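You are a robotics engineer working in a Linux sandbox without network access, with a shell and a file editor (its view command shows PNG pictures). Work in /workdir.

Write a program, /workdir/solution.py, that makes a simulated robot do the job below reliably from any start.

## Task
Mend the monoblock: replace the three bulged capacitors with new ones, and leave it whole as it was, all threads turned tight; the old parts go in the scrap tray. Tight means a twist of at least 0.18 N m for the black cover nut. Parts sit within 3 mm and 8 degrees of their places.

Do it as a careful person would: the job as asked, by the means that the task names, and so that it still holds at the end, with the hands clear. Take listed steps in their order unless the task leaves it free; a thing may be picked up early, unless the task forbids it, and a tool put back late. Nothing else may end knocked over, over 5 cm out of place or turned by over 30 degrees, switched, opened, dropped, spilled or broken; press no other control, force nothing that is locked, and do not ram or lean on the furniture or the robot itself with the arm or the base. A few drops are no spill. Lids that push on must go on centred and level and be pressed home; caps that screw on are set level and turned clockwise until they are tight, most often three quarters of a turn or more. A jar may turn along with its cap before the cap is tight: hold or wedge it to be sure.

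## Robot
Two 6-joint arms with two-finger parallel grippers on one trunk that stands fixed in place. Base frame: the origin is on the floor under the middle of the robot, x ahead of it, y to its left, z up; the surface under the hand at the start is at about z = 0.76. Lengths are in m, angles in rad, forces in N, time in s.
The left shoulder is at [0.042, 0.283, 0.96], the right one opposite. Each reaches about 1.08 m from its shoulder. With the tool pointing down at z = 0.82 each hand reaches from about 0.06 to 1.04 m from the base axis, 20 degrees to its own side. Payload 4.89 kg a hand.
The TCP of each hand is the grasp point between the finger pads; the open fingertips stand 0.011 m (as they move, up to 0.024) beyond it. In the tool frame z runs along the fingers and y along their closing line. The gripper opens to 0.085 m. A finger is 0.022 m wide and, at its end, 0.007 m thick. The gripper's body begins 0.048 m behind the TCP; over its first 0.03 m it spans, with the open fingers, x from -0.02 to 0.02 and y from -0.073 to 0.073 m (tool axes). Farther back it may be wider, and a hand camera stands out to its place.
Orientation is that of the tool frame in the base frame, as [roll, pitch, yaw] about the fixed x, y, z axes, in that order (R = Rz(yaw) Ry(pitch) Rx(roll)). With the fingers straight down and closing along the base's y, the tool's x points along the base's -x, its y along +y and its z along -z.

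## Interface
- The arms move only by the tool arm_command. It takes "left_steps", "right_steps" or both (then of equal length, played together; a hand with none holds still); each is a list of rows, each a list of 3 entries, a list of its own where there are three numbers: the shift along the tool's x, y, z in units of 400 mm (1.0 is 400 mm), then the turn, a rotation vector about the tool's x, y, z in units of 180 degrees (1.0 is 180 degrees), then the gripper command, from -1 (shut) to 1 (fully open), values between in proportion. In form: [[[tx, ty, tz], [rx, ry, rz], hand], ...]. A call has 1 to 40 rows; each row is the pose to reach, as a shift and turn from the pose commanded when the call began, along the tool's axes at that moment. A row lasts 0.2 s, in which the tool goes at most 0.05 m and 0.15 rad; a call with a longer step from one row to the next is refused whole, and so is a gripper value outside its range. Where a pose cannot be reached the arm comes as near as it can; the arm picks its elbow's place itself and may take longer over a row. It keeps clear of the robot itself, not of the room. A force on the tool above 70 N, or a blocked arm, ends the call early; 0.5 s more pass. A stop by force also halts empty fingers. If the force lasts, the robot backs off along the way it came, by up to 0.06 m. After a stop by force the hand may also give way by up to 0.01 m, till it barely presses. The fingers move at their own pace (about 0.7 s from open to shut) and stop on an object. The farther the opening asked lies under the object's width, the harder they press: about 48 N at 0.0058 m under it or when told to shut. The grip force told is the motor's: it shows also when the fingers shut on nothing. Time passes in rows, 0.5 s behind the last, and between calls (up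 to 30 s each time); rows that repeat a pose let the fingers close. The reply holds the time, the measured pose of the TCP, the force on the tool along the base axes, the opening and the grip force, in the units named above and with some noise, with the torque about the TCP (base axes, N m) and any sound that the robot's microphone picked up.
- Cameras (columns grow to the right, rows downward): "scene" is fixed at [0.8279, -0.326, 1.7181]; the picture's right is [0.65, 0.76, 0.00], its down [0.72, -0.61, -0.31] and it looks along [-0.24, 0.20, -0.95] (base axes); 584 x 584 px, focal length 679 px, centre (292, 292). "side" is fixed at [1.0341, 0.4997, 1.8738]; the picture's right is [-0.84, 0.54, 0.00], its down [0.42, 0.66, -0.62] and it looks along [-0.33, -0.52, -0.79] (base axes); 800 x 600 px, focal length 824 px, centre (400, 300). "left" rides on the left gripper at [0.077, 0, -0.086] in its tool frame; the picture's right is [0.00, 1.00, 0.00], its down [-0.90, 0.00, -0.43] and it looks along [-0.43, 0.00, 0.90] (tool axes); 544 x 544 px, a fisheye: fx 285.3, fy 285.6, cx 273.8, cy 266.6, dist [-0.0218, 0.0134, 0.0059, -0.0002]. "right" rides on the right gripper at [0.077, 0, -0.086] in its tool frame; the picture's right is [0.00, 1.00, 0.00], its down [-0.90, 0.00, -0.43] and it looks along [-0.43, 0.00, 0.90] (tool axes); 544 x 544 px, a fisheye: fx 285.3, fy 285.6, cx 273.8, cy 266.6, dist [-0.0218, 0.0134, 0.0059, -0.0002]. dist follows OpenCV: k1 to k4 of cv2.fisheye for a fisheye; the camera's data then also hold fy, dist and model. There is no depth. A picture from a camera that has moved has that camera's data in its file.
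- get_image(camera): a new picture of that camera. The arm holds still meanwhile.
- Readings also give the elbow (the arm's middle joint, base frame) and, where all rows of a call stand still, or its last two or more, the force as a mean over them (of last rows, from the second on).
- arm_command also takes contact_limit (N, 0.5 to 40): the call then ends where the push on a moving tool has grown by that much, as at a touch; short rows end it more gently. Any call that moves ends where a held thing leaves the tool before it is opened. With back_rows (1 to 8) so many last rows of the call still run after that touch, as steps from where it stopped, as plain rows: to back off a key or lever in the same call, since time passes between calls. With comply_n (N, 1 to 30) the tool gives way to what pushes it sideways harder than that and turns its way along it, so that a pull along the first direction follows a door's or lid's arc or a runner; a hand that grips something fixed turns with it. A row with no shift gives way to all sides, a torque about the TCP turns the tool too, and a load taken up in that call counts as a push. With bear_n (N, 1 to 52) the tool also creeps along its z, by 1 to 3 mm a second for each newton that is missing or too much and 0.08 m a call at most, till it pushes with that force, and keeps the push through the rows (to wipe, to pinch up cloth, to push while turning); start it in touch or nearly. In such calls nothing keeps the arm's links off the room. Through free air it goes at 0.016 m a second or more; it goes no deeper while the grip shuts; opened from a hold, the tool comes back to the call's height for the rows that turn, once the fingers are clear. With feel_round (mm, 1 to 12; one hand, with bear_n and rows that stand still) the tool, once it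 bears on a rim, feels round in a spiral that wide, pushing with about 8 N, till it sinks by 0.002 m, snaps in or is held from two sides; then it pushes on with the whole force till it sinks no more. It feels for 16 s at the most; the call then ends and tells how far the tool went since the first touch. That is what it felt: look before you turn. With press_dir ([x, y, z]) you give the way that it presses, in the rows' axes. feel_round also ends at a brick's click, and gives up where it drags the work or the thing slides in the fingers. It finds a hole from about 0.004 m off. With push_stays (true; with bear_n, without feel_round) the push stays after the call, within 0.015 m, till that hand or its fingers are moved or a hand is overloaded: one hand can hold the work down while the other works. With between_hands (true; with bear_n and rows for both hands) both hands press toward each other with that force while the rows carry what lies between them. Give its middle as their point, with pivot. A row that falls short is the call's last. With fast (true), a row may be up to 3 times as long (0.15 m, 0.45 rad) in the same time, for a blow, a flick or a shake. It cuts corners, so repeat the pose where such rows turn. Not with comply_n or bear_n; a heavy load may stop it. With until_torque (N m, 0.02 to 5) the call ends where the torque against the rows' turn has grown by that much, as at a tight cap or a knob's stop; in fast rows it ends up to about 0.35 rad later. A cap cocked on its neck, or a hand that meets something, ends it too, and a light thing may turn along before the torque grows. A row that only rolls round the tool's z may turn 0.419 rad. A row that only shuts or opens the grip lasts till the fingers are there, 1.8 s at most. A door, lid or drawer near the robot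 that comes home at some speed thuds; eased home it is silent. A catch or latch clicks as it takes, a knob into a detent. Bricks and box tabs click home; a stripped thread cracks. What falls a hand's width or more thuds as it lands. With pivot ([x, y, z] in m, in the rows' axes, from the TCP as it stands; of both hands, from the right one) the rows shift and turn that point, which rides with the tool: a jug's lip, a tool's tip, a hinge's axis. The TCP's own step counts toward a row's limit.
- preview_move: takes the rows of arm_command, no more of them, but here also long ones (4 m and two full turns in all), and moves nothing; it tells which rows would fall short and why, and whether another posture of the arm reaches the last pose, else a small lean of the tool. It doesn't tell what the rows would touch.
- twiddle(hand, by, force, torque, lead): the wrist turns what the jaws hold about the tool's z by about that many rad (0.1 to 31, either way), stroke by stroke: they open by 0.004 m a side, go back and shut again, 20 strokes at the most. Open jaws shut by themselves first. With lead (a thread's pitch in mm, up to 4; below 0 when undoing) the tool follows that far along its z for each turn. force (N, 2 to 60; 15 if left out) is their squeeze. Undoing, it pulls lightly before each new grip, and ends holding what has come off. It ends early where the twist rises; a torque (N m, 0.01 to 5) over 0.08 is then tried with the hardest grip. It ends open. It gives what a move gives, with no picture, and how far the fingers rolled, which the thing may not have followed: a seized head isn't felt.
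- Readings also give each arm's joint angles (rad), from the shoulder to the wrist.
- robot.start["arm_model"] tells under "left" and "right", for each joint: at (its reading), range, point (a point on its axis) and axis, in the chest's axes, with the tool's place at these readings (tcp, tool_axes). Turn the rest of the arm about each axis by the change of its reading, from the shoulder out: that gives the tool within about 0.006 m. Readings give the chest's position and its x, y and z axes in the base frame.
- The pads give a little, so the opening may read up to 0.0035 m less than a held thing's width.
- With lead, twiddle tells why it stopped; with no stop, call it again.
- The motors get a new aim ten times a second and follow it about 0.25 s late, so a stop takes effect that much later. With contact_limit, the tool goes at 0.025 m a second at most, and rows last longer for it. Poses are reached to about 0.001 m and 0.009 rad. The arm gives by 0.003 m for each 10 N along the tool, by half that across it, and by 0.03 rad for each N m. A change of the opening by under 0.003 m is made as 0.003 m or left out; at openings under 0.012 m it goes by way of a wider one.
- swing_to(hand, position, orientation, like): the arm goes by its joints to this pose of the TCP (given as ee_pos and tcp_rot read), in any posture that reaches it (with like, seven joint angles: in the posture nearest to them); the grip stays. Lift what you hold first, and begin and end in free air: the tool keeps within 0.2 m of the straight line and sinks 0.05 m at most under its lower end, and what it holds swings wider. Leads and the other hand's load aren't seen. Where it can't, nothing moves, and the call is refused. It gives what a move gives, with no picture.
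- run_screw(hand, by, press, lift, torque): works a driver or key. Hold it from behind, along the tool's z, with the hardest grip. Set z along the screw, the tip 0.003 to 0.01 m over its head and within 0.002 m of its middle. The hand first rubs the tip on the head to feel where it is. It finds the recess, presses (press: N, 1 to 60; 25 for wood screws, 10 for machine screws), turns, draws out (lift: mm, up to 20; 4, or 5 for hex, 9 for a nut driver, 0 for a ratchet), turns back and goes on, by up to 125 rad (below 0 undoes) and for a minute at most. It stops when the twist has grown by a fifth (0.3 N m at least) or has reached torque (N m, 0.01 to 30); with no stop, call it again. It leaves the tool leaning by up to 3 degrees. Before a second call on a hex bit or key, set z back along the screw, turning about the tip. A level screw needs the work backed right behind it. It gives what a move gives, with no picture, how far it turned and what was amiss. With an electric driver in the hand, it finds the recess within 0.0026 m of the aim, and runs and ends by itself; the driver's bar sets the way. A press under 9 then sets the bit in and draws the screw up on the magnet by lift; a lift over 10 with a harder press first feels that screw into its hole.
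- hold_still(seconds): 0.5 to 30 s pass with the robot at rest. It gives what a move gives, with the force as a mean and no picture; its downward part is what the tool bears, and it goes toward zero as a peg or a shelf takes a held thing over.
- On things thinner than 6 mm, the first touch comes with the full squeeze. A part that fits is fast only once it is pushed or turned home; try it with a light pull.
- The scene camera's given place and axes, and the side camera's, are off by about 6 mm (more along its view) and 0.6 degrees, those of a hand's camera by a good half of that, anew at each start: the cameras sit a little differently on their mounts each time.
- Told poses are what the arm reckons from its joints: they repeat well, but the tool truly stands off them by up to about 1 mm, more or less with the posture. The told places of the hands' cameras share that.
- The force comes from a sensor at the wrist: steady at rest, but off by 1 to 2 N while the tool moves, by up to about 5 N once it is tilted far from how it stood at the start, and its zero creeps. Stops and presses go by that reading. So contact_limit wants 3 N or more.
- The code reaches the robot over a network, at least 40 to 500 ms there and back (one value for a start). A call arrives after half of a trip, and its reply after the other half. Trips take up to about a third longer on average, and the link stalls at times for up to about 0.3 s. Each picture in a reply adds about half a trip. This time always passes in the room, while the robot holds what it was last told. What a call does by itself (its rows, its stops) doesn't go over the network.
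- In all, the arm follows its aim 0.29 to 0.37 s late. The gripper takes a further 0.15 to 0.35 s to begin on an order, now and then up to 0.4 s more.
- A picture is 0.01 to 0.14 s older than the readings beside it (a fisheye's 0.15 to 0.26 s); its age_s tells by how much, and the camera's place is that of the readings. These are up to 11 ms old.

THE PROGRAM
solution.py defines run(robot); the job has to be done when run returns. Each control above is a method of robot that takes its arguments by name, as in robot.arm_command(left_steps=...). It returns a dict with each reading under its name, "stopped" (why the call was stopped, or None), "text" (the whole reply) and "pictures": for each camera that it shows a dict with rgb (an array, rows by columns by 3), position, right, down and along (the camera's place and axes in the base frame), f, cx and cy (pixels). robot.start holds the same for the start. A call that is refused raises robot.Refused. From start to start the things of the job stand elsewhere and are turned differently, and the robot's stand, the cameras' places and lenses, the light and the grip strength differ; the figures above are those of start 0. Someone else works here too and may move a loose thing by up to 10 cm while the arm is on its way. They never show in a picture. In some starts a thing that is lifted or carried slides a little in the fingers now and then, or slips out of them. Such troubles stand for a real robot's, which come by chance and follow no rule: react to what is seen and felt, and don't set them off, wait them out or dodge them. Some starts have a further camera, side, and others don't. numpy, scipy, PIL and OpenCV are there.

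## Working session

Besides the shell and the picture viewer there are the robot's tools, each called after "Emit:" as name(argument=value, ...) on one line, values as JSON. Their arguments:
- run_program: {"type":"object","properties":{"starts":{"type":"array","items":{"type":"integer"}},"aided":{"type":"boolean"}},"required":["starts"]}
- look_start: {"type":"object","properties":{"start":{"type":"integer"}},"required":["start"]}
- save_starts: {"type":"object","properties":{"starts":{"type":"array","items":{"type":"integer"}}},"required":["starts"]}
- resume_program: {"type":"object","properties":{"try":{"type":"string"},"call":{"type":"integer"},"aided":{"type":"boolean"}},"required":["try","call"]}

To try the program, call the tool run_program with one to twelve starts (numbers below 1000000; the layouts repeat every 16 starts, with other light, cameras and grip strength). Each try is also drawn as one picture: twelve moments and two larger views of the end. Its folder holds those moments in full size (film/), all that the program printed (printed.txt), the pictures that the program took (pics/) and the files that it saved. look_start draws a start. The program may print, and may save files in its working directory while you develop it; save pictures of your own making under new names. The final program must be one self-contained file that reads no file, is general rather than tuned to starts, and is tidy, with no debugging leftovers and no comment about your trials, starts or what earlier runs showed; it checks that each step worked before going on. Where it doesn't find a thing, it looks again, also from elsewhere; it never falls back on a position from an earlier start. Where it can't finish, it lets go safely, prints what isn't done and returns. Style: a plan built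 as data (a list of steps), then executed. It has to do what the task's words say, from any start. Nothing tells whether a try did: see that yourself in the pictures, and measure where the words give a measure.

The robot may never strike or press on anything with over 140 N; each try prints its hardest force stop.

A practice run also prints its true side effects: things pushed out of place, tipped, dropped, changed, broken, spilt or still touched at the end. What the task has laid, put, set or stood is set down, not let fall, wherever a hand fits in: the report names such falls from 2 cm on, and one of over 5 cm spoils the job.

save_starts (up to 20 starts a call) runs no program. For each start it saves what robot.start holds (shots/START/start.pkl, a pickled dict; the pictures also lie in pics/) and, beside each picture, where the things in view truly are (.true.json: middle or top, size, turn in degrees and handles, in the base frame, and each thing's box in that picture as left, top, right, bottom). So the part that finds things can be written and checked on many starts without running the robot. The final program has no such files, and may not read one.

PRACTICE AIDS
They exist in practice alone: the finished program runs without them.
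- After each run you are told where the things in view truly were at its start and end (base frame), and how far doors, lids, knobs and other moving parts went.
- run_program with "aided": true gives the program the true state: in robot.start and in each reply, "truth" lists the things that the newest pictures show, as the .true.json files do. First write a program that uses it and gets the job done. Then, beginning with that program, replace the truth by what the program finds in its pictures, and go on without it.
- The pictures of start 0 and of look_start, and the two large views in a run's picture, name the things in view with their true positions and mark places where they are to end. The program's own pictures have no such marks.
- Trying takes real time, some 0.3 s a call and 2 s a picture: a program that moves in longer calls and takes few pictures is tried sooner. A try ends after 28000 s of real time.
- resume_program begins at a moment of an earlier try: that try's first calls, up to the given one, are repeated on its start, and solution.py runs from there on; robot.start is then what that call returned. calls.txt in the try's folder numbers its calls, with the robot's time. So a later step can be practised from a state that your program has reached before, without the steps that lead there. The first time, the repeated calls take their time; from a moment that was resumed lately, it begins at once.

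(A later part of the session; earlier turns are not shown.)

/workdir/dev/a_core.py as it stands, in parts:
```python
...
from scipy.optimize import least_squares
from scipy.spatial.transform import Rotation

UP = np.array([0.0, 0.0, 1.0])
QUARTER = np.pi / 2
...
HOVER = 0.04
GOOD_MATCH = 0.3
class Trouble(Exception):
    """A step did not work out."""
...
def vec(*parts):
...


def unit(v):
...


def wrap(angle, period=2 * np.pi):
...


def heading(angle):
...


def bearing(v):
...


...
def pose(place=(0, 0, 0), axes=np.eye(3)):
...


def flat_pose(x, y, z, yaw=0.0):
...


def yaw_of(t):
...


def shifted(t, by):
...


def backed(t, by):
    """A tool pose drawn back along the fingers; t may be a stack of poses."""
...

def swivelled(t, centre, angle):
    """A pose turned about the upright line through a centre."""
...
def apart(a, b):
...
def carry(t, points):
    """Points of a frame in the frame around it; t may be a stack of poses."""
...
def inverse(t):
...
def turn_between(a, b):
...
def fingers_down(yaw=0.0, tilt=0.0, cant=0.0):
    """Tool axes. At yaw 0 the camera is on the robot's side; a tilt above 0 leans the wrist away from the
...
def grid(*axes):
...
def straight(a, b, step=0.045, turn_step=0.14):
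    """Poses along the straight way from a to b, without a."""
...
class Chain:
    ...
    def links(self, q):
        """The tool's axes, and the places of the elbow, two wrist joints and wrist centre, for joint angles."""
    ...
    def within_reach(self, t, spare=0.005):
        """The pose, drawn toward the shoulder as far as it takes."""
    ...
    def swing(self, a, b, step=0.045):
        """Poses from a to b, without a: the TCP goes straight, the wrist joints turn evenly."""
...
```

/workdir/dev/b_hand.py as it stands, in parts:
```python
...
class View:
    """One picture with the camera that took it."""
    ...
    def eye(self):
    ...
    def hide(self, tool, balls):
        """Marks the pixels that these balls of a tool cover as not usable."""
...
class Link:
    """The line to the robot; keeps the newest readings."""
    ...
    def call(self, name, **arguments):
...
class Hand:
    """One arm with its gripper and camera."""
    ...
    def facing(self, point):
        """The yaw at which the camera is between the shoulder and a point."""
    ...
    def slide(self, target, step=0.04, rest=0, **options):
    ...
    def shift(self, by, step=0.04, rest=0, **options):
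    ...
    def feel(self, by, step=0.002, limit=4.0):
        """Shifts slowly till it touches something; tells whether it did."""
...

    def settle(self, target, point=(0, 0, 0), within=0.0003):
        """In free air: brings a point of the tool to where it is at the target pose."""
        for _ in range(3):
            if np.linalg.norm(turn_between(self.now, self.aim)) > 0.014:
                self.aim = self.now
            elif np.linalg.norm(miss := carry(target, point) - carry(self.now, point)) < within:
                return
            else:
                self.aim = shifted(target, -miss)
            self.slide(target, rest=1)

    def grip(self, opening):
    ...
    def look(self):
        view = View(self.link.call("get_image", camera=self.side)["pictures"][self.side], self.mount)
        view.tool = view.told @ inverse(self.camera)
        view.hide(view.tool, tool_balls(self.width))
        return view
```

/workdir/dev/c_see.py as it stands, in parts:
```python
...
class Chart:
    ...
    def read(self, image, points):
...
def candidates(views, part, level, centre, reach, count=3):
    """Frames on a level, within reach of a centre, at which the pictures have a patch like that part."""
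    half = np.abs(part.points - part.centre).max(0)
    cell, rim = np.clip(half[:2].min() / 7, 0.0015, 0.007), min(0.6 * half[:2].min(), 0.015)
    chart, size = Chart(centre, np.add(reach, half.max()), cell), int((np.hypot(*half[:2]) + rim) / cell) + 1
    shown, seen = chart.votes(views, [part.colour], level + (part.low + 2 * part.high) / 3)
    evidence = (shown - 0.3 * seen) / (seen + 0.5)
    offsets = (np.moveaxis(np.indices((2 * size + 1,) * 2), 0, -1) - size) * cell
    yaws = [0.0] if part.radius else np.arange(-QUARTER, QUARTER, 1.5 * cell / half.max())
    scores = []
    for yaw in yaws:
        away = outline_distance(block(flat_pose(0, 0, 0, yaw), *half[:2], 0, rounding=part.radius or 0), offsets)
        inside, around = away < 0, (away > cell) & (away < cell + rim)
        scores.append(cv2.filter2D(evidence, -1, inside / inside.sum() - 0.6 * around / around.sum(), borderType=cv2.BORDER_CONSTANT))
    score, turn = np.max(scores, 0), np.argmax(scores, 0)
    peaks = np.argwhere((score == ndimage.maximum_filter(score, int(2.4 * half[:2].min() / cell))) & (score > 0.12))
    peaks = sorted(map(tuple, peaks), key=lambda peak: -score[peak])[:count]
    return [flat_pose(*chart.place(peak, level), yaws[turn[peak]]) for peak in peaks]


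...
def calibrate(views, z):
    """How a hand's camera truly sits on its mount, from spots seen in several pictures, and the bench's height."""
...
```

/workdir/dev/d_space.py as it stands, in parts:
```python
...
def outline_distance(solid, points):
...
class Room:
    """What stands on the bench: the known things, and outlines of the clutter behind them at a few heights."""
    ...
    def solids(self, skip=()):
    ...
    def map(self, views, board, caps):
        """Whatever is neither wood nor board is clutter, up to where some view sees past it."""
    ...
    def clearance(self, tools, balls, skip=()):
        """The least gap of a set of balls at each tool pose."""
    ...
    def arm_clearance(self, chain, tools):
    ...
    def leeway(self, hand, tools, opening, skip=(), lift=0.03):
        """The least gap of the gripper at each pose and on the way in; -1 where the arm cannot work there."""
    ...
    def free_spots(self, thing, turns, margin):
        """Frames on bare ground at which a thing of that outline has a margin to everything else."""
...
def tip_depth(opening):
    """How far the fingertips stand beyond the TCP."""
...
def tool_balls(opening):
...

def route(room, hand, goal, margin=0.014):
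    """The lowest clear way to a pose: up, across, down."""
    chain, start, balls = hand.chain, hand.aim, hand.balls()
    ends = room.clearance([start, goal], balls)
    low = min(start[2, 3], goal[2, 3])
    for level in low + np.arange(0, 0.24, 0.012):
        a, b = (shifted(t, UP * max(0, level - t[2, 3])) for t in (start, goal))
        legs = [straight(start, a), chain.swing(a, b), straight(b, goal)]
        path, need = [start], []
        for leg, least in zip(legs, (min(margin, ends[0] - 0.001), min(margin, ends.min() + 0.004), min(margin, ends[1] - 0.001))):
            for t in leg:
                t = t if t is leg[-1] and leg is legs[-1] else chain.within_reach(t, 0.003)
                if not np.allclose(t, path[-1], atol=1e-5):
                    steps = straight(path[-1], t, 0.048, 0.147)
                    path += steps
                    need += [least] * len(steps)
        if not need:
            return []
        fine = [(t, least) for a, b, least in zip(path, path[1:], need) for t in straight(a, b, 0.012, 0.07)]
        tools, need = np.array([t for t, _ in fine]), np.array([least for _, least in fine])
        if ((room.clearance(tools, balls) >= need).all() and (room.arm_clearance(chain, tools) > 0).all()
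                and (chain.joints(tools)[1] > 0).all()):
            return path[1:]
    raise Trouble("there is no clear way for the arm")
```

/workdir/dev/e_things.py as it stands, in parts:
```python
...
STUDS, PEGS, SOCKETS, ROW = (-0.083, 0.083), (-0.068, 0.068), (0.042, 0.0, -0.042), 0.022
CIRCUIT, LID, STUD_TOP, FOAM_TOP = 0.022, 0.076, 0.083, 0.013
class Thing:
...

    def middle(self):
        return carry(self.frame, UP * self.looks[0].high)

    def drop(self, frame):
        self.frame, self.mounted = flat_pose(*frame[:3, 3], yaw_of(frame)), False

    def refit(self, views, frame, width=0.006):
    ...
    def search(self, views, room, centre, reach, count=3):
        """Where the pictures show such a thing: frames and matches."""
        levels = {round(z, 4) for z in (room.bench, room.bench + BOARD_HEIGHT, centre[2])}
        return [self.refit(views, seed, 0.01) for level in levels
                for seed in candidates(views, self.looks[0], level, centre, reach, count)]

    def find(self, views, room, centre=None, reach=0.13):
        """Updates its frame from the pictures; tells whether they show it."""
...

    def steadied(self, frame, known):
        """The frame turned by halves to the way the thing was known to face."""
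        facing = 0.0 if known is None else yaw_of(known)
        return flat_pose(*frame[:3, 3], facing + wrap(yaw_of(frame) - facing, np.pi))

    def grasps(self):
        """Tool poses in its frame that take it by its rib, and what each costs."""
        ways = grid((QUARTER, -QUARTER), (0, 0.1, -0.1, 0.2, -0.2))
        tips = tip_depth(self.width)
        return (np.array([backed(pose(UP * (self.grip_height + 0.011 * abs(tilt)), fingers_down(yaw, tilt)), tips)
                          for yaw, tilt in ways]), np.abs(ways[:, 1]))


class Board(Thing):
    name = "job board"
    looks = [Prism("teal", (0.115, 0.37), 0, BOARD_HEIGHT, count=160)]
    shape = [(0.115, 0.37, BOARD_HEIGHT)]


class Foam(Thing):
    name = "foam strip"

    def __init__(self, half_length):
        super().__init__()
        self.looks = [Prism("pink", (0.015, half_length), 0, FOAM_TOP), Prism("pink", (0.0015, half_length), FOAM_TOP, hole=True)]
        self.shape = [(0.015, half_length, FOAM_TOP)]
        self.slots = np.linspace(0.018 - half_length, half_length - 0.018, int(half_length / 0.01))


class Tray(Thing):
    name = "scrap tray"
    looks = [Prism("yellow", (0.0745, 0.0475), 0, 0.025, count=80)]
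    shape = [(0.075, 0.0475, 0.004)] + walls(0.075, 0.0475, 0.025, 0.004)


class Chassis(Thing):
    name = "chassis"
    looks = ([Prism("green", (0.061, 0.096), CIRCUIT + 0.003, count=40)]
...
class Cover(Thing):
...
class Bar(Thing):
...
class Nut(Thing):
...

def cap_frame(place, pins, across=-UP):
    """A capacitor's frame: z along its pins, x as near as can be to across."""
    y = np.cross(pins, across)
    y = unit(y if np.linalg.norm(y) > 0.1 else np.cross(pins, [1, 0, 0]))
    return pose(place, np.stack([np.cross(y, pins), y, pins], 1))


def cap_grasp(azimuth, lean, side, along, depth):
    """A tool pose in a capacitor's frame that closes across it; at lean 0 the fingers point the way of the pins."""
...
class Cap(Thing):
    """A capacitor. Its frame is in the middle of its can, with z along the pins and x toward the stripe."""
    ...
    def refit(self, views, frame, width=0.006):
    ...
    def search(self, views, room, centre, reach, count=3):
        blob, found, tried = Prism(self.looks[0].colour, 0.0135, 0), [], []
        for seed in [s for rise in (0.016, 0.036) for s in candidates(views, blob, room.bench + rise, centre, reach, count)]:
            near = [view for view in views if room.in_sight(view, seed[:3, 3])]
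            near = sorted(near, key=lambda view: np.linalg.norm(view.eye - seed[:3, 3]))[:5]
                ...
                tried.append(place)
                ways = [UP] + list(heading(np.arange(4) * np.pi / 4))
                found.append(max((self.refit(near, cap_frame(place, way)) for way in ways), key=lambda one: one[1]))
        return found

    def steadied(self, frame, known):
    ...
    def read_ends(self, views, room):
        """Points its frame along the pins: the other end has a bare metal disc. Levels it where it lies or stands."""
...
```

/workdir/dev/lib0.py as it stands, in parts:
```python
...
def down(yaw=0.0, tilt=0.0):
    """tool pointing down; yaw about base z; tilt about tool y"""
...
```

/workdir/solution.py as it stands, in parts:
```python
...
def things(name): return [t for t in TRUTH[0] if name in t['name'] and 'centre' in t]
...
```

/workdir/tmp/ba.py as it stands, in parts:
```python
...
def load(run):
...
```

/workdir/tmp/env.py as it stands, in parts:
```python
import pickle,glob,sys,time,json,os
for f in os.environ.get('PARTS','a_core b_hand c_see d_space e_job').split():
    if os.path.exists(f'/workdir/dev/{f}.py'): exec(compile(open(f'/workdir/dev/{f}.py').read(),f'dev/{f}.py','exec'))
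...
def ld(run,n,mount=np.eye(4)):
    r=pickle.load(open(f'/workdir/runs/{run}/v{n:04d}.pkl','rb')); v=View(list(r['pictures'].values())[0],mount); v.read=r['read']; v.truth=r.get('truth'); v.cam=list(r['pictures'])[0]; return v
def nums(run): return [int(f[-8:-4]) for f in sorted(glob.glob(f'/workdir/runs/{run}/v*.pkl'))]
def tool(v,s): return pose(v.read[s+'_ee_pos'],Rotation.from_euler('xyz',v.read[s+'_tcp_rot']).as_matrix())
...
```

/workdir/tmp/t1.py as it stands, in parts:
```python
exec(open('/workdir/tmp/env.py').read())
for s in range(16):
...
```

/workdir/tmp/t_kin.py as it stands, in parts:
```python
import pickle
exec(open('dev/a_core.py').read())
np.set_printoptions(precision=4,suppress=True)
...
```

```bash
cd /workdir && python3 - <<'E'
s=open('dev/c_see.py').read()
s=s.replace("evidence = (shown - 0.3 * seen) / (seen + 0.5)","evidence = shown / (seen + 0.5)").replace("inside / inside.sum() - 0.6 * around / around.sum()","inside / inside.sum() - 0.8 * around / around.sum()").replace("(score > 0.12)","(score > 0.08)")
open('dev/c_see.py','w').write(s)
s=open('dev/d_space.py').read()
a=s.index('def route(')
s=s[:a]+'''def route(room, hand, goal, margin=0.014):
    """The lowest clear way to a pose: up, across, down."""
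    chain, start, balls = hand.chain, hand.aim, hand.balls()
    first, last = room.clearance([start, goal], balls)
    needs = np.minimum(margin, [first - 0.001, min(first, last) + 0.006, last - 0.001])
    for level in min(start[2, 3], goal[2, 3]) + np.arange(0, 0.24, 0.012):
        a, b = (shifted(t, UP * max(0, level - t[2, 3])) for t in (start, goal))
        path, need = [start], []
        for leg, least in zip((straight(start, a, 0.03), chain.swing(a, b), straight(b, goal, 0.03)), needs):
            for t in leg:
                t = goal if np.allclose(t, goal) else chain.within_reach(t, 0.003)
                path += straight(path[-1], t, 0.048, 0.147) if not np.allclose(t, path[-1], atol=1e-5) else []
            path += path[-1:] if len(path) > len(need) + 1 else []
            need += [least] * (len(path) - len(need) - 1)
        fine = [(t, least) for a, b, least in zip(path, path[1:], need) for t in straight(a, b, 0.008, 0.05)]
        tools, need = np.array([t for t, _ in fine] + [goal]), np.array([least for _, least in fine] + [-1])
        if ((chain.joints(tools)[1] > 0).all() and (room.arm_clearance(chain, tools) > 0).all()
                and (room.clearance(tools, balls) >= need).all()):
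            return path[1:] or [goal]
    raise Trouble("there is no clear way for the arm")


def arm_balls(hand, tool, opening):
    """Balls in the base frame around a gripper and its wrist."""
    balls = tool_balls(opening)[::2] + [0, 0, 0, 0.003]
    joints = hand.chain.links(hand.chain.joints(tool)[0])[1]
    return np.vstack([np.c_[carry(tool, balls[:, :3]), balls[:, 3]], np.c_[joints, np.full(4, 0.06)]])


def ball_gap(a, b):
    return (cdist(a[:, :3], b[:, :3]) - a[:, 3:] - b[:, 3]).min()
'''
open('dev/d_space.py','w').write(s)
s=open('dev/a_core.py').read()
s=s.replace("from scipy.spatial.transform","from scipy.spatial.distance import cdist\nfrom scipy.spatial.transform")
open('dev/a_core.py','w').write(s)
s=open('dev/e_things.py').read()
a=s.index("\n    def grasps(self):\n        ways = grid(np.arange(16)"); b=s.index("\n\ndef cap_frame")
s=s[:a]+'''
    def grasps(self, tilts=(0.0,)):
        ways = grid(np.arange(12) * np.pi / 6, tilts)
        return np.array([self.grasp(yaw, tilt) for yaw, tilt in ways]), np.abs(ways[:, 1])
'''+s[b:]
a=s.index("    def grasps(self):\n        \"\"\"Tool poses"); b=s.index("\n\nclass Board")
s=s[:a]+'''    def grasp(self, yaw, tilt):
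        """A tool pose in its frame that takes it from above."""
        return backed(pose(UP * (self.grip_height + 0.006 * abs(tilt)), fingers_down(yaw, tilt)), tip_depth(self.width))

    def grasps(self):
        """The ways to take it, and what each costs."""
        ways = grid((QUARTER, -QUARTER), (0, 0.1, -0.1, 0.2, -0.2))
        return np.array([self.grasp(yaw, tilt) for yaw, tilt in ways]), 3 * np.abs(ways[:, 1])
'''+s[b:]
s=s.replace('''    def steadied(self, frame, known):
        return frame
''','''    def steadied(self, frame, known):
        return frame

    def side_grasps(self, leans, sides, alongs, depths):
        """Ways to take it across the can, from no flatter than the gripper allows, and what each costs."""
        ways = grid(np.arange(24) * np.pi / 12, leans, sides, alongs, depths)
        grasps = np.array([cap_grasp(*way) for way in ways])
        tools = self.frame @ grasps
        cant, steep = np.abs(tools[:, 2, 1]), -tools[:, 2, 2]
        costs = 1.5 * cant + 0.3 * (1 - steep) + 15 * np.abs(ways[:, 3] - alongs[0]) + 250 * np.abs(ways[:, 4] - depths[0])
        good = (cant < 0.52) & (steep > 0.6)
        return grasps[good], costs[good]

    def top_grasps(self):
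        return self.side_grasps((0, 0.06, 0.12, 0.2), (1, -1), (0.007,), (0,))

    def slanted_grasps(self):
        """Ways to take it so that it can be stood on its pins."""
        return self.side_grasps((0.91, 0.82), (1,), (0, -0.002), (0.005, 0.004))

    def end_grasps(self):
        """Ways to take it by its two ends, above the pins."""
        ways = grid((0, 0.26, -0.26, 0.52, -0.52), (1, -1))
        frames = [pose(heading(turn) * -(0.0068 + tip_depth(2 * self.HALF)), np.stack(
            [side * np.cross(UP, heading(turn)), side * UP, heading(turn)], 1)) for turn, side in ways]
        return np.array(frames), 0.7 + np.abs(ways[:, 0])

    def grasps(self):
        """Ways to take it so that it can be laid on its side."""
        grasps, costs = self.side_grasps(QUARTER + np.arange(-4, 5) * 0.2, (1, -1), (0, 0.005, -0.005), (0.006, 0.0035, 0.0015))
        if abs(self.frame[2, 2]) > 0.3:
            return grasps, costs
        return tuple(np.concatenate(both) for both in zip((grasps, costs), self.end_grasps()))

    def span(self, grasp):
        return 2 * self.HALF if abs(grasp[2, 1]) > 0.7 else self.width
''')
s=s.replace('''    def grasp(self, yaw, tilt):''','''    def span(self, grasp):
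        return self.width

    def grasp(self, yaw, tilt):''')
s=s.replace('''                found.append(max((self.refit(near, cap_frame(place, way)) for way in ways), key=lambda one: one[1]))
        return found''','''                found.append(max((self.refit(near, cap_frame(place, way)) for way in ways), key=lambda one: one[1]))
        found.sort(key=lambda one: -one[1])
        return [one for k, one in enumerate(found) if all(apart(one[0], better) > 0.018 for better, _ in found[:k])]''')
open('dev/e_things.py','w').write(s)
E
cat > dev/f_skills.py <<'E'


# ---------------------------------------------------------------- handling

class Worker:
    """Both arms at the bench: going, looking, picking up and setting down."""

    def __init__(self, robot, things):
        self.link = Link(robot)
        self.hands = self.right, self.left = Hand(self.link, "right"), Hand(self.link, "left")
        self.room = Room(0.76, things)
        self.pressing = None
        self.dice = np.random.default_rng(0)

    def other(self, hand):
        return self.left if hand is self.right else self.right

    def park(self, hand):
        place = pose((0.5, np.sign(hand.chain.base[1]) * 0.45, self.room.bench + 0.29), fingers_down())
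        if apart(hand.aim, place) > 0.02:
            self.go(hand, place, alone=False)

    def go(self, hand, goal, alone=True):
        if alone:
            self.park(self.other(hand))
        if np.linalg.norm(hand.aim[:3, 3] - hand.now[:3, 3]) > 0.002 and abs(hand.push) < 3:
            hand.aim = pose(hand.now[:3, 3], hand.aim[:3, :3])
        if stopped := hand.play(route(self.room, hand, goal)):
            raise Trouble(f"the {hand.side} arm was stopped on its way: {stopped}")

    def circle(self, hand, point, rise):
        """Pictures of a point from three sides."""
        if not hand.held:
            hand.opening = 0.085
        above = pose(point + UP * rise, fingers_down(hand.facing(point)))
        for _ in range(30):
            above = hand.chain.within_reach(above, 0.006)
            tools = [swivelled(above, above[:3, 3], turn) for turn in np.linspace(-2, 2, 11)]
            if self.room.clearance(tools, hand.balls()).min() > 0.012:
                break
            above = shifted(above, UP * 0.008)
        if np.linalg.norm(turn_between(hand.aim, tools[0])) > np.linalg.norm(turn_between(hand.aim, tools[-1])):
            tools.reverse()
        self.go(hand, tools[0])
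        views = [hand.look()]
        for part in (tools[1:6], tools[6:]):
            hand.play(part + part[-1:])
            views.append(hand.look())
        return views

    def locate(self, hand, thing, spot=None, rise=0.05):
        """Finds a thing from close by, above a spot of it; from higher up if it is not where it was."""
        higher = 0.0
        for _ in range(6):
            known = thing.frame
            views = self.circle(hand, thing.middle() if spot is None else carry(known, spot), rise + higher)
            if not thing.find(views, self.room, reach=0.13 + higher):
                higher += 0.07
            elif higher or apart(known, thing.frame) > 0.02:
                higher = 0.0
            else:
                return views
            if higher > 0.15:
                break
        raise Trouble(f"the {thing.name} is not to be seen")

    def unmoved(self, thing, view):
        frame, match = fit([view], thing.looks, thing.frame, (0.005, 0.005, 0.0005, 0, 0, 0.05), 0.006, np.eye(3))
        return match > 0.6 * GOOD_MATCH and apart(frame, thing.frame) < 0.003

    def choose(self, hands, thing, grasps, costs, sequel=None):
        """The cheapest clear way to take a thing, for which the sequel finds a way on: hand, grasp, opening."""
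        options = []
        spans = np.array([thing.span(grasp) for grasp in grasps])
        for rank, hand in enumerate(hands):
            for span in np.unique(spans):
                for play, cost in ((0.013, 0.0), (0.005, 0.25)):
                    k = np.flatnonzero(spans == span)
                    tools = thing.frame @ grasps[k]
                    gaps = self.room.leeway(hand, tools, span + play, [thing], thing.clear_height + 0.016)
                    prices = (costs[k] + cost + 0.5 * rank + 120 * np.maximum(0.004 - gaps, 0)
                              + 0.03 * np.abs(hand.chain.joints(tools)[0][:, 5]) + 0.1 * self.dice.random(len(k)))
                    options += [(price, hand, grasps[i], span + play) for price, i, gap in zip(prices, k, gaps) if gap > 0.0003]
        for _, hand, grasp, opening in sorted(options, key=lambda option: option[0])[:40]:
            if sequel is None or sequel(hand, grasp):
                return hand, grasp, opening
        return None

    def hover(self, hand, thing, grasp, opening):
        """Goes before a thing and makes sure that it is still there."""
        hand.opening = opening
        self.go(hand, backed(thing.frame @ grasp, HOVER))
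        if not self.unmoved(thing, hand.look()):
            raise Trouble(f"the {thing.name} is no longer where it was")

    def take_hold(self, hand, thing, grasp):
        """From hovering: goes in, gently, and shuts the fingers on the thing."""
        target, span = thing.frame @ grasp, thing.span(grasp)
        tips = UP * tip_depth(span)
        hand.settle(backed(target, HOVER), tips, 0.0008)
        blocked = hand.shift(target[:3, 2] * (HOVER - 0.022), 0.01, contact_limit=5)
        if not blocked:
            hand.settle(backed(target, 0.022), tips, 0.0004)
            blocked = hand.feel(target[:3, 2] * 0.022, 0.003)
        if blocked:
            if (target[:3, 3] - hand.now[:3, 3]) @ target[:3, 2] > 0.0025:
                raise Trouble(f"something is in the fingers' way to the {thing.name}")
            hand.shift(UP * 0.001)
        if abs(hand.grip(max(span - 0.007, 0)) - span + 0.0005) > 0.0028:
            raise Trouble(f"the fingers did not close on the {thing.name}")
        hand.hold = inverse(grasp)
        hand.hold[[0, 2], 3] = (inverse(hand.now) @ thing.frame)[[0, 2], 3]

    def lift(self, hand, thing, by, limit=15, step=0.004):
        hand.held, hand.held_width, thing.frame, thing.mounted = thing, hand.width, None, False
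        if hand.shift(UP * by, step, contact_limit=limit):
            raise Trouble(f"the {thing.name} does not come free")

    def pick(self, hand, thing, grasp, opening):
        self.hover(hand, thing, grasp, opening)
        self.take_hold(hand, thing, grasp)
        self.lift(hand, thing, thing.clear_height + 0.012)

    def check_hold(self, hand, view):
        """Measures how the held thing sits in the fingers."""
        slack = (0.003, 0.0002, 0.0015, 0.003, 0.04, 0.003)
        frame, match = fit([view], hand.held.held_looks(), view.tool @ hand.hold, slack, 0.006, view.tool[:3, :3])
        if match > GOOD_MATCH:
            hand.hold = inverse(view.tool) @ frame
        return match > GOOD_MATCH

    def bring(self, hand, frame, above):
        """Carries the held thing to above a frame, and looks there."""
        self.go(hand, hand.chain.within_reach(shifted(frame @ inverse(hand.hold), UP * above), 0.002))
        view = hand.look()
        self.check_hold(hand, view)
        return view

    def lower(self, hand, frame, clear=0.0):
        """Lowers the held thing to a frame till it bears. Returns how far above the frame that was."""
        target = frame @ inverse(hand.hold)
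        near = shifted(target, UP * (clear + 0.005))
        hand.slide(shifted(near, (hand.aim[:3, 3] - near[:3, 3]) * [0, 0, 1]))
        if not hand.slide(near, 0.005, contact_limit=5):
            hand.settle(near, hand.hold[:3, 3])
            hand.feel(-UP * (clear + 0.013), 0.0015, 3.0)
        return (hand.now @ hand.hold)[2, 3] - frame[2, 3]

    def release(self, hand, frame, play=0.012):
        """Opens the fingers and draws them back."""
        thing, hand.held = hand.held, None
        thing.frame = frame
        hand.slide(pose(hand.now[:3, 3], hand.aim[:3, :3]))
        hand.grip(hand.width + play)
        hand.slide(hand.chain.within_reach(backed(hand.aim, HOVER), 0.002), 0.014)

    def set_aside(self, hand, frames, costs, sequel=None):
        """Sets the held thing down at the cheapest of these frames that the hand gets to."""
        thing, order = hand.held, np.argsort(costs)
        tools = frames[order] @ inverse(hand.hold)
        order = order[hand.chain.joints(pose(UP * 0.08) @ tools)[1] > 0.012]
        for batch in np.array_split(order[:1500], 15):
            gaps = self.room.leeway(hand, pose(UP * 0.004) @ frames[batch] @ inverse(hand.hold), hand.width + 0.02)
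            for frame in frames[batch[gaps > 0.004]]:
                if sequel is None or sequel(frame):
                    self.bring(hand, frame, 0.025)
                    if abs(self.lower(hand, frame)) < 0.005:
                        return self.release(hand, frame)
                    hand.shift(UP * 0.025)
                    break
        raise Trouble(f"there is no free place for the {thing.name}")
E
cat > dev/g_job.py <<'E'


# ---------------------------------------------------------------- the job

SURVEY = [(-0.14, 0.27, 0.27, 0.0, 0.0), (-0.19, 0.13, 0.22, 0.1, -0.5), (-0.12, 0.03, 0.27, 0.8, 0.1),
          (-0.03, 0.27, 0.22, 1.4, -0.45), (0.0, 0.12, 0.29, 1.7, 0.45), (0.11, 0.04, 0.26, 2.8, 0.5),
          (0.10, 0.24, 0.25, 2.7, 0.1), (-0.02, 0.42, 0.25, 2.0, -0.1)]
LEAD = 0.001 / (2 * np.pi)
TIGHT = 0.28


class Job(Worker):
    def __init__(self, robot):
        self.board, self.tray, self.foams = Board(), Tray(), [Foam(0.065), Foam(0.03)]
        self.chassis, self.cover, self.bar = Chassis(pose()), Cover(pose(UP * 0.03)), Bar(pose((ROW, 0, 0.054)))
        self.nuts = [Nut(pose((0, y, LID))) for y in STUDS]
        self.bulged = [Cap("brown", cap_frame((ROW, y, CIRCUIT + Cap.HALF), -UP)) for y in SOCKETS]
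        self.spares, self.views = [], []
        super().__init__(robot, [self.board, self.tray, self.chassis, self.cover, self.bar] + self.foams + self.nuts + self.bulged)

    # ---- finding things

    def follow(self, body):
        """Puts all that is mounted where this part of the monoblock says."""
        base = body.frame @ inverse(body.seat)
        for thing in self.room.things:
            if thing.mounted:
                thing.frame = base @ thing.seat

    def find_monoblock(self, hand, spot, rise=0.05):
        """Finds it from above a spot of the chassis."""
        body = self.cover if self.cover.mounted else self.chassis
        views = self.locate(hand, body, carry(inverse(body.seat), spot), rise)
        self.follow(body)
        return views

    def glance(self):
        """A first, rough place of the monoblock, from the fixed cameras."""
        names = [name for name in ("scene", "side") if name in self.link.robot.start["pictures"]]
        views = [View(self.link.call("get_image", camera=name)["pictures"][name]) for name in names]
        views += [hand.look() for hand in self.hands]
        seeds = candidates(views, self.cover.looks[0], self.room.bench + 0.042, (0.75, 0), (0.3, 0.45), 1)
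        if not seeds:
            for hand in self.hands:
                self.park(hand)
            raise Trouble("the monoblock is not to be seen")
        self.cover.frame = self.cover.steadied(seeds[0], None)
        self.follow(self.cover)

    def survey(self):
        """Pictures from all round with both hands: they calibrate the cameras and show where everything is."""
        room, sets, middle = self.room, [], self.chassis.frame @ pose(self.dice.normal(0, 0.005, 3))
        for hand in (self.left, self.right):
            side, views = np.sign(hand.chain.base[1]), []
            hand.opening = 0.085
            for x, y, z, yaw, tilt in SURVEY:
                axes = fingers_down(-side * yaw, tilt)
                tool = pose(carry(middle, (x, side * y, z)) - axes @ hand.camera[:3, 3], axes)
                self.go(hand, hand.chain.within_reach(tool, 0.01))
                views.append(hand.look())
            sets.append((hand, views, *calibrate(views, room.bench + 0.005)))
        room.bench, self.views = np.mean([level for *_, level in sets]), []
        for hand, views, mount, level in sets:
            hand.mount = shifted(mount, unit(np.mean([view.told[2, :3] for view in views], 0)) * (room.bench - level))
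            for view in views:
                view.frame = view.told @ hand.mount
            self.views += views
        middle = self.chassis.frame[:3, 3] * [1, 1, 0] + UP * room.bench
        wanted = [(self.cover, 0.042, 0.15), (self.board, 0, 0.2)] + [(thing, 0, (0.25, 0.5)) for thing in [self.tray] + self.foams]
        for thing in room.things:
            thing.frame = None
        for thing, height, reach in wanted:
            if not thing.find(self.views, room, middle + UP * height, reach):
                self.glance()
                raise Trouble(f"the {thing.name} is not to be seen")
        self.follow(self.cover)
        self.note_spares(self.views)

    def note_spares(self, views):
        """Lists the loose new capacitors anew, and maps the clutter around them."""
        room = self.room
        room.things[:] = [thing for thing in room.things if thing not in self.spares]
        fitted = [thing for thing in room.things if isinstance(thing, Cap) and thing.mounted and thing not in self.bulged]
        found = Cap("blue").search(views, room, self.board.frame[:3, 3] + [0.06, 0, 0], (0.22, 0.5), 12)
        self.spares = []
        for frame, match in found:
            if match > GOOD_MATCH + 0.05 and all(apart(frame, cap.frame) > 0.015 for cap in fitted):
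                self.spares.append(Cap("blue"))
                self.spares[-1].frame = frame
                self.spares[-1].read_ends(views, room)
        room.things += self.spares
        room.map(self.views, self.board, self.spares)

    # ---- putting parts by

    def put_by(self, hand, taker=None):
        """Sets the held part down on bare ground, out of the way; within the taker's reach if one is named."""
        thing, now = hand.held, hand.now @ hand.hold
        big = thing is self.cover
        turns = yaw_of(now) + vec(0, QUARTER, -QUARTER) if thing in (self.cover, self.bar) else np.arange(4) * QUARTER
        frames = self.room.free_spots(thing, turns, 0.012)
        places, outline = frames[:, :3, 3], thing.balls()[::3, :3]
        costs = np.linalg.norm(places - now[:3, 3], axis=1) + 0.03 * np.abs(wrap(bearing(frames[:, :3, 0]) - yaw_of(now)))
        for other in self.spares + self.foams + [self.chassis, self.tray]:
            gap = outline_distance(other.solids()[0], carry(frames, outline)).min(1)
            wish = (0.16 if other in self.spares else 0.09) if big else 0.06 if other in self.spares else 0.025
            costs += 4 * np.maximum(wish - gap, 0)
        if taker:
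            costs += 10 * np.maximum(np.linalg.norm((places - taker.chain.base)[:, :2], axis=1) - 0.87, 0)
        self.set_aside(hand, frames, costs)
        if not self.unmoved(thing, hand.look()):
            self.locate(hand, thing)

    def fetch(self, hand, thing, **how):
        """Finds a loose part and picks it up; the other hand brings it nearer if need be."""
        for _ in range(3):
            nearest = min(self.hands, key=lambda one: np.linalg.norm(thing.middle() - one.chain.base) - 0.15 * (one is hand))
            self.locate(nearest, thing)
            if plan := self.choose([hand], thing, *thing.grasps(**how)):
                return self.pick(hand, thing, *plan[1:])
            if plan := self.choose([self.other(hand)], thing, *thing.grasps()):
                self.pick(plan[0], thing, *plan[1:])
                self.put_by(plan[0], hand)
        raise Trouble(f"the {thing.name} lies where the hands cannot take it")

    def hand_for(self, thing, frame):
        """The hand that can best work with a part at a frame."""
        grasps, costs = thing.grasps()
        for limit in np.unique(costs):
            for hand in (self.left, self.right):
                if (hand.chain.joints(pose(UP * (thing.clear_height + 0.03)) @ frame @ grasps[costs <= limit])[1] > 0.004).any():
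                    return hand
        raise Trouble(f"the {thing.name} is out of reach")

    def take_off(self, thing):
        """Lifts the cover or the bar off the monoblock."""
        hand = self.hand_for(thing, thing.frame)
        self.locate(hand, thing, rise=0.06)
        if thing.mounted:
            if thing is self.bar and carry(inverse(self.chassis.frame), thing.middle())[0] < 0:
                self.turn_about()
            self.follow(thing)
        if outline_distance(self.chassis.solids()[0], carry(thing.frame, thing.balls()[:, :3])).min() < 0.003:
            if not (plan := self.choose([hand], thing, *thing.grasps())):
                raise Trouble(f"the {thing.name} cannot be gripped")
            self.pick(hand, thing, *plan[1:])
            self.put_by(hand)

    def turn_about(self):
        """The sockets have turned out to be on the chassis's other side."""
        half_turn = flat_pose(0, 0, 0, np.pi)
        self.bar.frame = self.bar.frame @ half_turn
        for thing in [self.cover] + self.nuts:
            thing.seat = half_turn @ thing.seat

    def put_back(self, thing):
        """Sets the bar on its pegs or the cover on its studs."""
        hand = self.hand_for(thing, self.chassis.frame @ thing.seat)
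        self.find_monoblock(hand, carry(thing.seat, (0, 0, 0)) * [1, 1, 0] + UP * CIRCUIT, 0.1)
        self.fetch(hand, thing)
        for attempt in range(4):
            view = self.bring(hand, self.chassis.frame @ thing.seat, thing.clear_height + 0.016)
            seat = self.chassis.frame @ thing.seat
            high = self.lower(hand, seat, thing.clear_height)
            if high > 0.003 and attempt:
                hand.feel_round(10, 4)
                high = (hand.now @ hand.hold)[2, 3] - seat[2, 3]
            if high < 0.003:
                self.release(hand, seat)
                thing.mounted = True
                return
            hand.shift(UP * (thing.clear_height + 0.016 - high))
        raise Trouble(f"the {thing.name} does not go down into its place")

    # ---- nuts

    def nut_work(self, nut):
        """Who turns a nut on its stud, how far the tool leans for that, and half the angle of a stroke."""
        frame = self.chassis.frame @ nut.seat
        for tilt, half in ((0.0, 2.8), (-0.1, 1.0), (-0.2, 1.0)):
            for hand in sorted(self.hands, key=lambda one: np.linalg.norm(frame[:3, 3] - one.chain.base)):
                tools = [self.nut_pose(hand, nut, frame, tilt, turn) for turn in np.linspace(-half, half, 15)]
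                if (self.room.leeway(hand, tools, 0.034, [nut, self.cover, self.chassis]) > 0).all():
                    return hand, tilt, half
        raise Trouble("a cover nut is out of reach")

    def nut_pose(self, hand, nut, frame, tilt, turn):
        return flat_pose(*frame[:3, 3]) @ nut.grasp(hand.facing(frame[:3, 3]) + turn, tilt)

    def wind(self, hand, nut, angle, lead=LEAD, step=0.4, **options):
        """Turns the tool about the nut's axis, following the thread. Returns why it stopped early, or None."""
        start, before = hand.aim, hand.now
        upright = start[2, 2] < -0.9995
        centre = carry(start, (0, 0, 0) if upright else hand.hold[:3, 3])
        turns = np.linspace(0, angle, int(abs(angle) / (step if upright else min(step, 0.14))) + 2)[1:]
        stopped = hand.play([shifted(swivelled(start, centre, turn), UP * lead * turn) for turn in turns], **options)
        if nut.frame is not None:
            nut.frame = shifted(nut.frame, UP * lead * (angle + wrap(yaw_of(hand.now) - yaw_of(before) - angle)))
        return stopped

    def regrip(self, hand, nut, angle):
        hand.grip(nut.width + 0.009)
        self.wind(hand, nut, angle, 0.0)
        if abs(hand.grip(nut.width - 0.007) - nut.width) > 0.003:
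            raise Trouble("the fingers have lost the cover nut")

    def holds_fast(self, hand, by=0.0025):
        """A light pull at what the fingers grip."""
        hand.play([hand.aim] * 2)
        before, start = hand.push, hand.aim
        hand.shift(UP * by, rest=2)
        if before - hand.push < 2.0 or hand.push > self.unladen - 1.0:
            return False
        hand.slide(start)
        return True

    def grip_nut(self, nut, sense):
        """Takes hold of a nut on its stud, at the start of a stroke in that sense."""
        hand, tilt, half = self.nut_work(nut)
        views = self.find_monoblock(hand, carry(nut.seat, UP * 0.014), 0.04)
        frame, match = fit(views, nut.looks, nut.frame, (0.003, 0.003, 0.004, 0, 0, 0))
        if match < GOOD_MATCH:
            nut.mounted = False
            raise Trouble("a cover nut is not on its stud")
        nut.frame = frame
        grasp = inverse(frame) @ self.nut_pose(hand, nut, frame, tilt, -sense * half)
        self.hover(hand, nut, grasp, nut.width + 0.011)
        self.unladen = hand.push
        self.take_hold(hand, nut, grasp)
        return hand, half

    def unscrew(self, nut):
        if not nut.mounted:
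            hand = self.nut_work(nut)[0]
            self.fetch(hand, nut)
            return self.put_by(hand)
        hand, half = self.grip_nut(nut, 1)
        for _ in range(int(80 / (2 * half))):
            if self.wind(hand, nut, 2 * half):
                raise Trouble("a cover nut does not turn")
            if not self.holds_fast(hand):
                self.lift(hand, nut, 0.012)
                return self.put_by(hand)
            self.regrip(hand, nut, -2 * half)
        raise Trouble("a cover nut does not come off")

    def start_thread(self, nut):
        """Sets a nut level on its stud and turns it till the thread has taken. Keeps hold of it."""
        hand, tilt, half = self.nut_work(nut)
        self.find_monoblock(hand, carry(nut.seat, UP * nut.clear_height), 0.045)
        self.fetch(hand, nut, tilts=(tilt,))
        for attempt in range(5):
            top = self.chassis.frame @ nut.seat @ pose(UP * nut.clear_height)
            top = pose(top[:3, 3] + vec(self.dice.normal(0, 0.0005 * attempt, 2), 0),
                       (self.nut_pose(hand, nut, top, tilt, half) @ hand.hold)[:3, :3])
            top = flat_pose(*top[:3, 3], yaw_of(top))
            view = self.bring(hand, top, 0.025)
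            self.unladen = hand.push
            if not self.unmoved(self.cover, view):
                self.find_monoblock(hand, carry(nut.seat, UP * nut.clear_height), 0.06)
                continue
            if abs(self.lower(hand, top)) < 0.004:
                self.wind(hand, nut, -2 * half)
                if self.holds_fast(hand):
                    hand.held, nut.mounted, nut.frame = None, True, flat_pose(*(hand.now @ hand.hold)[:3, 3])
                    return hand, half
            hand.shift(UP * 0.015)
        raise Trouble("a cover nut does not take its thread")

    def screw_on(self, nut):
        if nut.mounted:
            hand, half = self.grip_nut(nut, -1)
        else:
            hand, half = self.start_thread(nut)
            self.regrip(hand, nut, 2 * half)
        for _ in range(int(80 / (2 * half))):
            start = yaw_of(hand.aim)
            if self.wind(hand, nut, -2 * half, until_torque=0.12):
                break
            self.regrip(hand, nut, 2 * half)
        hand.grip(nut.width + 0.009)
        self.wind(hand, nut, (start - yaw_of(hand.aim) + 0.2) % (2 * np.pi) - 0.2, 0.0)
        hand.play([hand.aim] * 3)
        free = hand.twist
        hand.grip(nut.width - 0.007)
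        self.wind(hand, nut, -1.6, step=0.03, until_torque=TIGHT)
        hand.play([hand.aim] * 3)
        twist, high = hand.twist - free, nut.frame[2, 3] - (self.chassis.frame @ nut.seat)[2, 3]
        hand.grip(nut.width + 0.011)
        hand.slide(backed(hand.aim, 0.025), 0.014)
        if twist < 0.21 or high > 0.003:
            raise Trouble("a cover nut is not tight on the cover")

    # ---- after trouble

    def let_go(self):
        """Brings both hands into free air, empty."""
        for hand in self.hands:
            if hand.held:
                hand.shift(UP * 0.01, contact_limit=15)
                self.put_by(hand)
            elif self.room.clearance([hand.now], hand.balls())[0] < 0.02:
                hand.aim = hand.now
                hand.grip(min(hand.width + 0.008, 0.085))
                hand.slide(hand.chain.within_reach(backed(hand.aim, 0.03)), 0.005, contact_limit=15)

    def withdraw(self):
        for hand in self.hands:
            self.park(hand)
E
cat > dev/h_run.py <<'E'


def plan(job):
    """The job as a list of steps: what each does, and the call that does it."""
    return [
        ("find the monoblock", job.glance),
        ("look the bench over", job.survey),
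        *[("unscrew a cover nut", job.unscrew, nut) for nut in job.nuts],
        ("lift off the cover", job.take_off, job.cover),
        ("lift off the hold-down bar", job.take_off, job.bar),
        ("put the hold-down bar back", job.put_back, job.bar),
        ("put the cover back", job.put_back, job.cover),
        *[("screw a cover nut tight", job.screw_on, nut) for nut in job.nuts[::-1]],
        ("take the hands clear", job.withdraw),
    ]


def carry_out(job, name, action, *things):
    """Tries a step a few times, letting go in between. Tells whether it worked."""
    for _ in range(5):
        try:
            action(*things)
            return True
        except Trouble as trouble:
            print(f"{name}: {trouble}")
        try:
            job.let_go()
        except Trouble as trouble:
            print(f"letting go: {trouble}")
    return False


def run(robot):
    job = Job(robot)
    steps = plan(job)
    while steps and carry_out(job, *steps[0]):
        steps.pop(0)
    if steps:
        carry_out(job, "take the hands clear", job.withdraw)
        print("Not done:", "; ".join(name for name, *_ in steps))
    else:
        print("The monoblock is mended.")
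E
python3 - <<'E'
s=open('/workdir/dev/e_things.py').read()
s=s.replace('''    def middle(self):
        return carry(self.frame, UP * self.looks[0].high)
''','''    def middle(self):
        return carry(self.frame, UP * self.looks[0].high)

    def held_looks(self):
        return self.looks
''')
s=s.replace('''    def middle(self):
        return self.frame[:3, 3]
''','''    def middle(self):
        return self.frame[:3, 3]

    def held_looks(self):
        return self.looks + [self.face]
''')
open('/workdir/dev/e_things.py','w').write(s)
s=open('/workdir/dev/b_hand.py').read()
s=s.replace('''    def settle(self''','''    def feel_round(self, force, radius):
        """Feels round for the way down, and pushes."""
        self.play([self.aim] * 3, bear_n=force, feel_round=radius, press_dir=(-self.aim[2, :3]).tolist())

    def settle(self''')
open('/workdir/dev/b_hand.py','w').write(s)
E
cat > dev/dbg.py <<'E'


import pickle, time, traceback, builtins, io, copyreg
np.set_printoptions(precision=4, suppress=True, linewidth=200)
LOG = open('log.txt', 'w', buffering=1)
def log(*a, **k): builtins.print(*a, file=LOG, **k)
def print(*a): log('!!', *a); builtins.print(*a)
_call = Link.call
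TRUTH = [[]]
COUNT = [0]
def _logged(self, name, **a):
    r = _call(self, name, **a)
    COUNT[0] += 1
    if r.get('truth'): TRUTH[0] = r['truth']
    if name == 'get_image':
        d = dict(r); d['read'] = {k: v for k, v in self.last.items() if k not in ('pictures', 'truth', 'arm_model')}
        d['pictures'] = {c: dict(p, rgb=None) for c, p in r['pictures'].items()}
        d['jpg'] = cv2.imencode('.png', np.asarray(r['pictures'][a['camera']]['rgb']))[1]
        job = JOB[0]
        if job:
            d['mount'] = {h.side: h.mount for h in job.hands}
            d['frames'] = [(t.name, t.frame) for t in job.room.things]
            d['hold'] = {h.side: (h.held.name, h.hold) for h in job.hands if h.held}
        pickle.dump(d, open('v%04d.pkl' % COUNT[0], 'wb'))
        log('   [%d] pic %s' % (COUNT[0], a['camera']))
    else:
        s = a.get('hand') or ('left' if 'left_steps' in a else 'right')
        extra = [l[:150] for l in r['text'].split('\n') if not l.startswith(('stops so far', 'left_', 'right_', 't:', 'chest', 'right joints', 'left joints'))]
        opt = {k: v for k, v in a.items() if not k.endswith('steps') and k not in ('hand', 'press_dir')}
        log('   [%d] %.1f %s n%d' % (COUNT[0], r['t'], s[0].upper(), len(a.get(s + '_steps', []))), *['%.4f' % x for x in r[s + '_ee_pos']], 'y%.3f' % wrap(r[s + '_tcp_rot'][2] + np.pi), 'F', *r[s + '_force'], 'Tz', r[s + '_ft_torque'][2],
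            'w', r[s + '_grip_width'], r[s + '_grip_force'], opt or '', extra or '')
    return r
Link.call = _logged
JOB = [None]
def show(x):
    if isinstance(x, np.ndarray) and x.shape == (4, 4): return '<%.4f %.4f %.4f y%.1f z%s>' % (*x[:3, 3], np.degrees(yaw_of(x)), x[:3, 2].round(2))
    if isinstance(x, Thing): return x.name + (show(x.frame) if x.frame is not None else '')
    if isinstance(x, Hand): return x.side
    if isinstance(x, View): return 'view'
    if isinstance(x, (list, tuple)): return '(' + ' '.join(show(y) for y in x[:4]) + ')'
    if isinstance(x, (float, np.floating)): return '%.4f' % x
    if isinstance(x, np.ndarray): return str(x) if x.size < 5 else 'arr'
    return 'fn' if callable(x) else str(x)
def traced(cls, *names):
    for n in names:
        if hasattr(cls, n):
            def make(f, n=n):
                def g(self, *a, **k):
                    t0 = time.process_time()
                    r = f(self, *a, **k)
                    log('  ', n, *[show(x) for x in a if not isinstance(x, (list, View))][:3], '->', show(r), ('cpu %.1f' % (time.process_time() - t0)) if n in ('choose', 'brace') else '')
                    return r
                return g
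            setattr(cls, n, make(getattr(cls, n)))
traced(Worker, 'locate', 'choose', 'lower', 'unmoved')
traced(Job, 'holds_fast', 'nut_work', 'brace')
_fit = fit
LAST = [0]
def fit(*a, **k):
    r = _fit(*a, **k); LAST[0] = r[1]; return r
_ch = Worker.check_hold
def _ch2(self, hand, view):
    old = hand.hold.copy(); r = _ch(self, hand, view)
    log('   hold', hand.held.name, 'match %.2f' % LAST[0], 'shift', ((hand.hold - old)[:3, 3] * 1000).round(2), 'turn', np.degrees(turn_between(old, hand.hold)).round(2)); return r
Worker.check_hold = _ch2
class _P(pickle.Pickler):
    def persistent_id(self, o):
        if isinstance(o, Link): return 'link'
        if isinstance(o, type) and globals().get(o.__name__) is o: return o.__name__
        if isinstance(o, Prism): return None
_carry_out = carry_out
STEP = [0]
def carry_out(job, name, *a):
    JOB[0] = job
    log('== step', STEP[0], name, 'call', COUNT[0])
    for v in job.views: v.layers = {}
    views = job.views
    job.views = []
    for v in views:
        w = View.__new__(View); w.__dict__ = dict(v.__dict__, rgb=cv2.imencode('.png', v.rgb.astype(np.uint8))[1]); job.views.append(w)
    with open('state%02d.pkl' % STEP[0], 'wb') as f: _P(f).dump((COUNT[0], job))
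    job.views = views
    STEP[0] += 1
    if STEP[0] > STOP: return False
    try: return _carry_out(job, name, *a)
    except Exception:
        log(traceback.format_exc()); builtins.print(traceback.format_exc()[-600:]); return False
def restore(data, link):
    class U(pickle.Unpickler):
        def persistent_load(self, i): return link if i == 'link' else globals()[i]
    n, job = U(io.BytesIO(data)).load()
    for v in job.views: v.rgb = cv2.imdecode(v.rgb, 1).astype(np.float32)
    return n, job
RESUME, STOP = None, 99
def run(robot):
    if RESUME:
        COUNT[0], job = restore(open(RESUME[0], 'rb').read(), Link(robot)); STEP[0] = RESUME[1]
    else: job = Job(robot)
    steps = plan(job)[STEP[0]:]
    while steps and carry_out(job, *steps[0]): steps.pop(0)
    print('LEFT', len(steps), 't', job.link.last['t'])
E
cat > mk.sh <<'E'
#!/bin/bash
# mk.sh [final | extra python line]
cd /workdir/dev; P="a_core.py b_hand.py c_see.py d_space.py e_things.py f_skills.py g_job.py h_run.py"
if [ "$1" = final ]; then cat $P > ../solution.py; else cat $P dbg.py > ../solution.py; echo "$1" >> ../solution.py; fi
python3 -m py_compile ../solution.py
E
sed -i "s/a_core b_hand c_see d_space e_job/a_core b_hand c_see d_space e_things f_skills g_job h_run/" tmp/env.py
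python3 - <<'E'
s=open('/workdir/tmp/env.py').read()
a=s.index('def ld('); b=s.index('def nums')
s=s[:a]+'''def ld(run,n,mount=None):
    r=pickle.load(open(f'/workdir/runs/{run}/v{n:04d}.pkl','rb')); cam=list(r['pictures'])[0]; p=r['pictures'][cam]
    if 'jpg' in r: p['rgb']=cv2.imdecode(r['jpg'],1)
    v=View(p,r.get('mount',{}).get(cam,np.eye(4)) if mount is None else mount); v.read=r['read']; v.truth=r.get('truth'); v.cam=cam; v.frames=r.get('frames'); v.hold=r.get('hold',{}).get(cam)
    if 'jpg' in r and cam in('left','right'): v.tool=tool(v,cam); v.hide(v.tool,tool_balls(v.read[cam+'_grip_width']))
    return v
'''+s[b:]
open('/workdir/tmp/env.py','w').write(s)
E
cat > tmp/t.py <<'E'
exec(open('tmp/env.py').read())
for n in range(16):
    st=pickle.load(open(f'shots/{n}/start.pkl','rb')); T=[t for f in glob.glob(f'shots/{n}/pics/*.true.json') for t in json.load(open(f))['things']]
    C=np.array([t for t in T if t['name']=='finned cover'][0]['centre'])
    vs=[]
    for k,p in st['pictures'].items():
        v=View(p); vs.append(v)
        if k in('left','right'): v.hide(pose(st[k+'_ee_pos'],Rotation.from_euler('xyz',st[k+'_tcp_rot']).as_matrix()),tool_balls(0.085))
    F=candidates(vs,Cover.looks[0],0.802,(0.75,0),(0.3,0.45),1)[0]
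    print(n,C[:2],((F[:2,3]-C[:2])*1000).round(),round(np.degrees(yaw_of(F))),end=' | ')
E
python3 tmp/t.py; ./mk.sh
```

```text
0 [ 0.738 -0.01 ] [4. 6.] 0 | 1 [ 0.738 -0.06 ] [ 4. -7.] 0 | 2 [ 0.838 -0.01 ] [2. 6.] 0 | 3 [ 0.788 -0.01 ] [-11.  -1.] 0 | 4 [ 0.838 -0.01 ] [-5.  6.] 0 | 5 [ 0.788 -0.06 ] [ 3. -7.] 0 | 6 [ 0.738 -0.01 ] [ 4. -1.] 0 | 7 [ 0.838 -0.01 ] [ 9. -8.] 0 | 8 [ 0.788 -0.06 ] [-4.  7.] 0 | 9 [ 0.688 -0.06 ] [-2. -0.] 0 | 10 [ 0.738 -0.06 ] [-10.   7.] 0 | 11 [ 0.888 -0.11 ] [-6. -6.] 0 | 12 [ 0.788 -0.01 ] [ 3. -1.] 0 | 13 [ 0.788 -0.01 ] [10. -1.] 0 | 14 [ 0.788 -0.06 ] [-11.  -0.] 0 | 15 [ 0.738 -0.01 ] [-3. -1.] 0 | 
```

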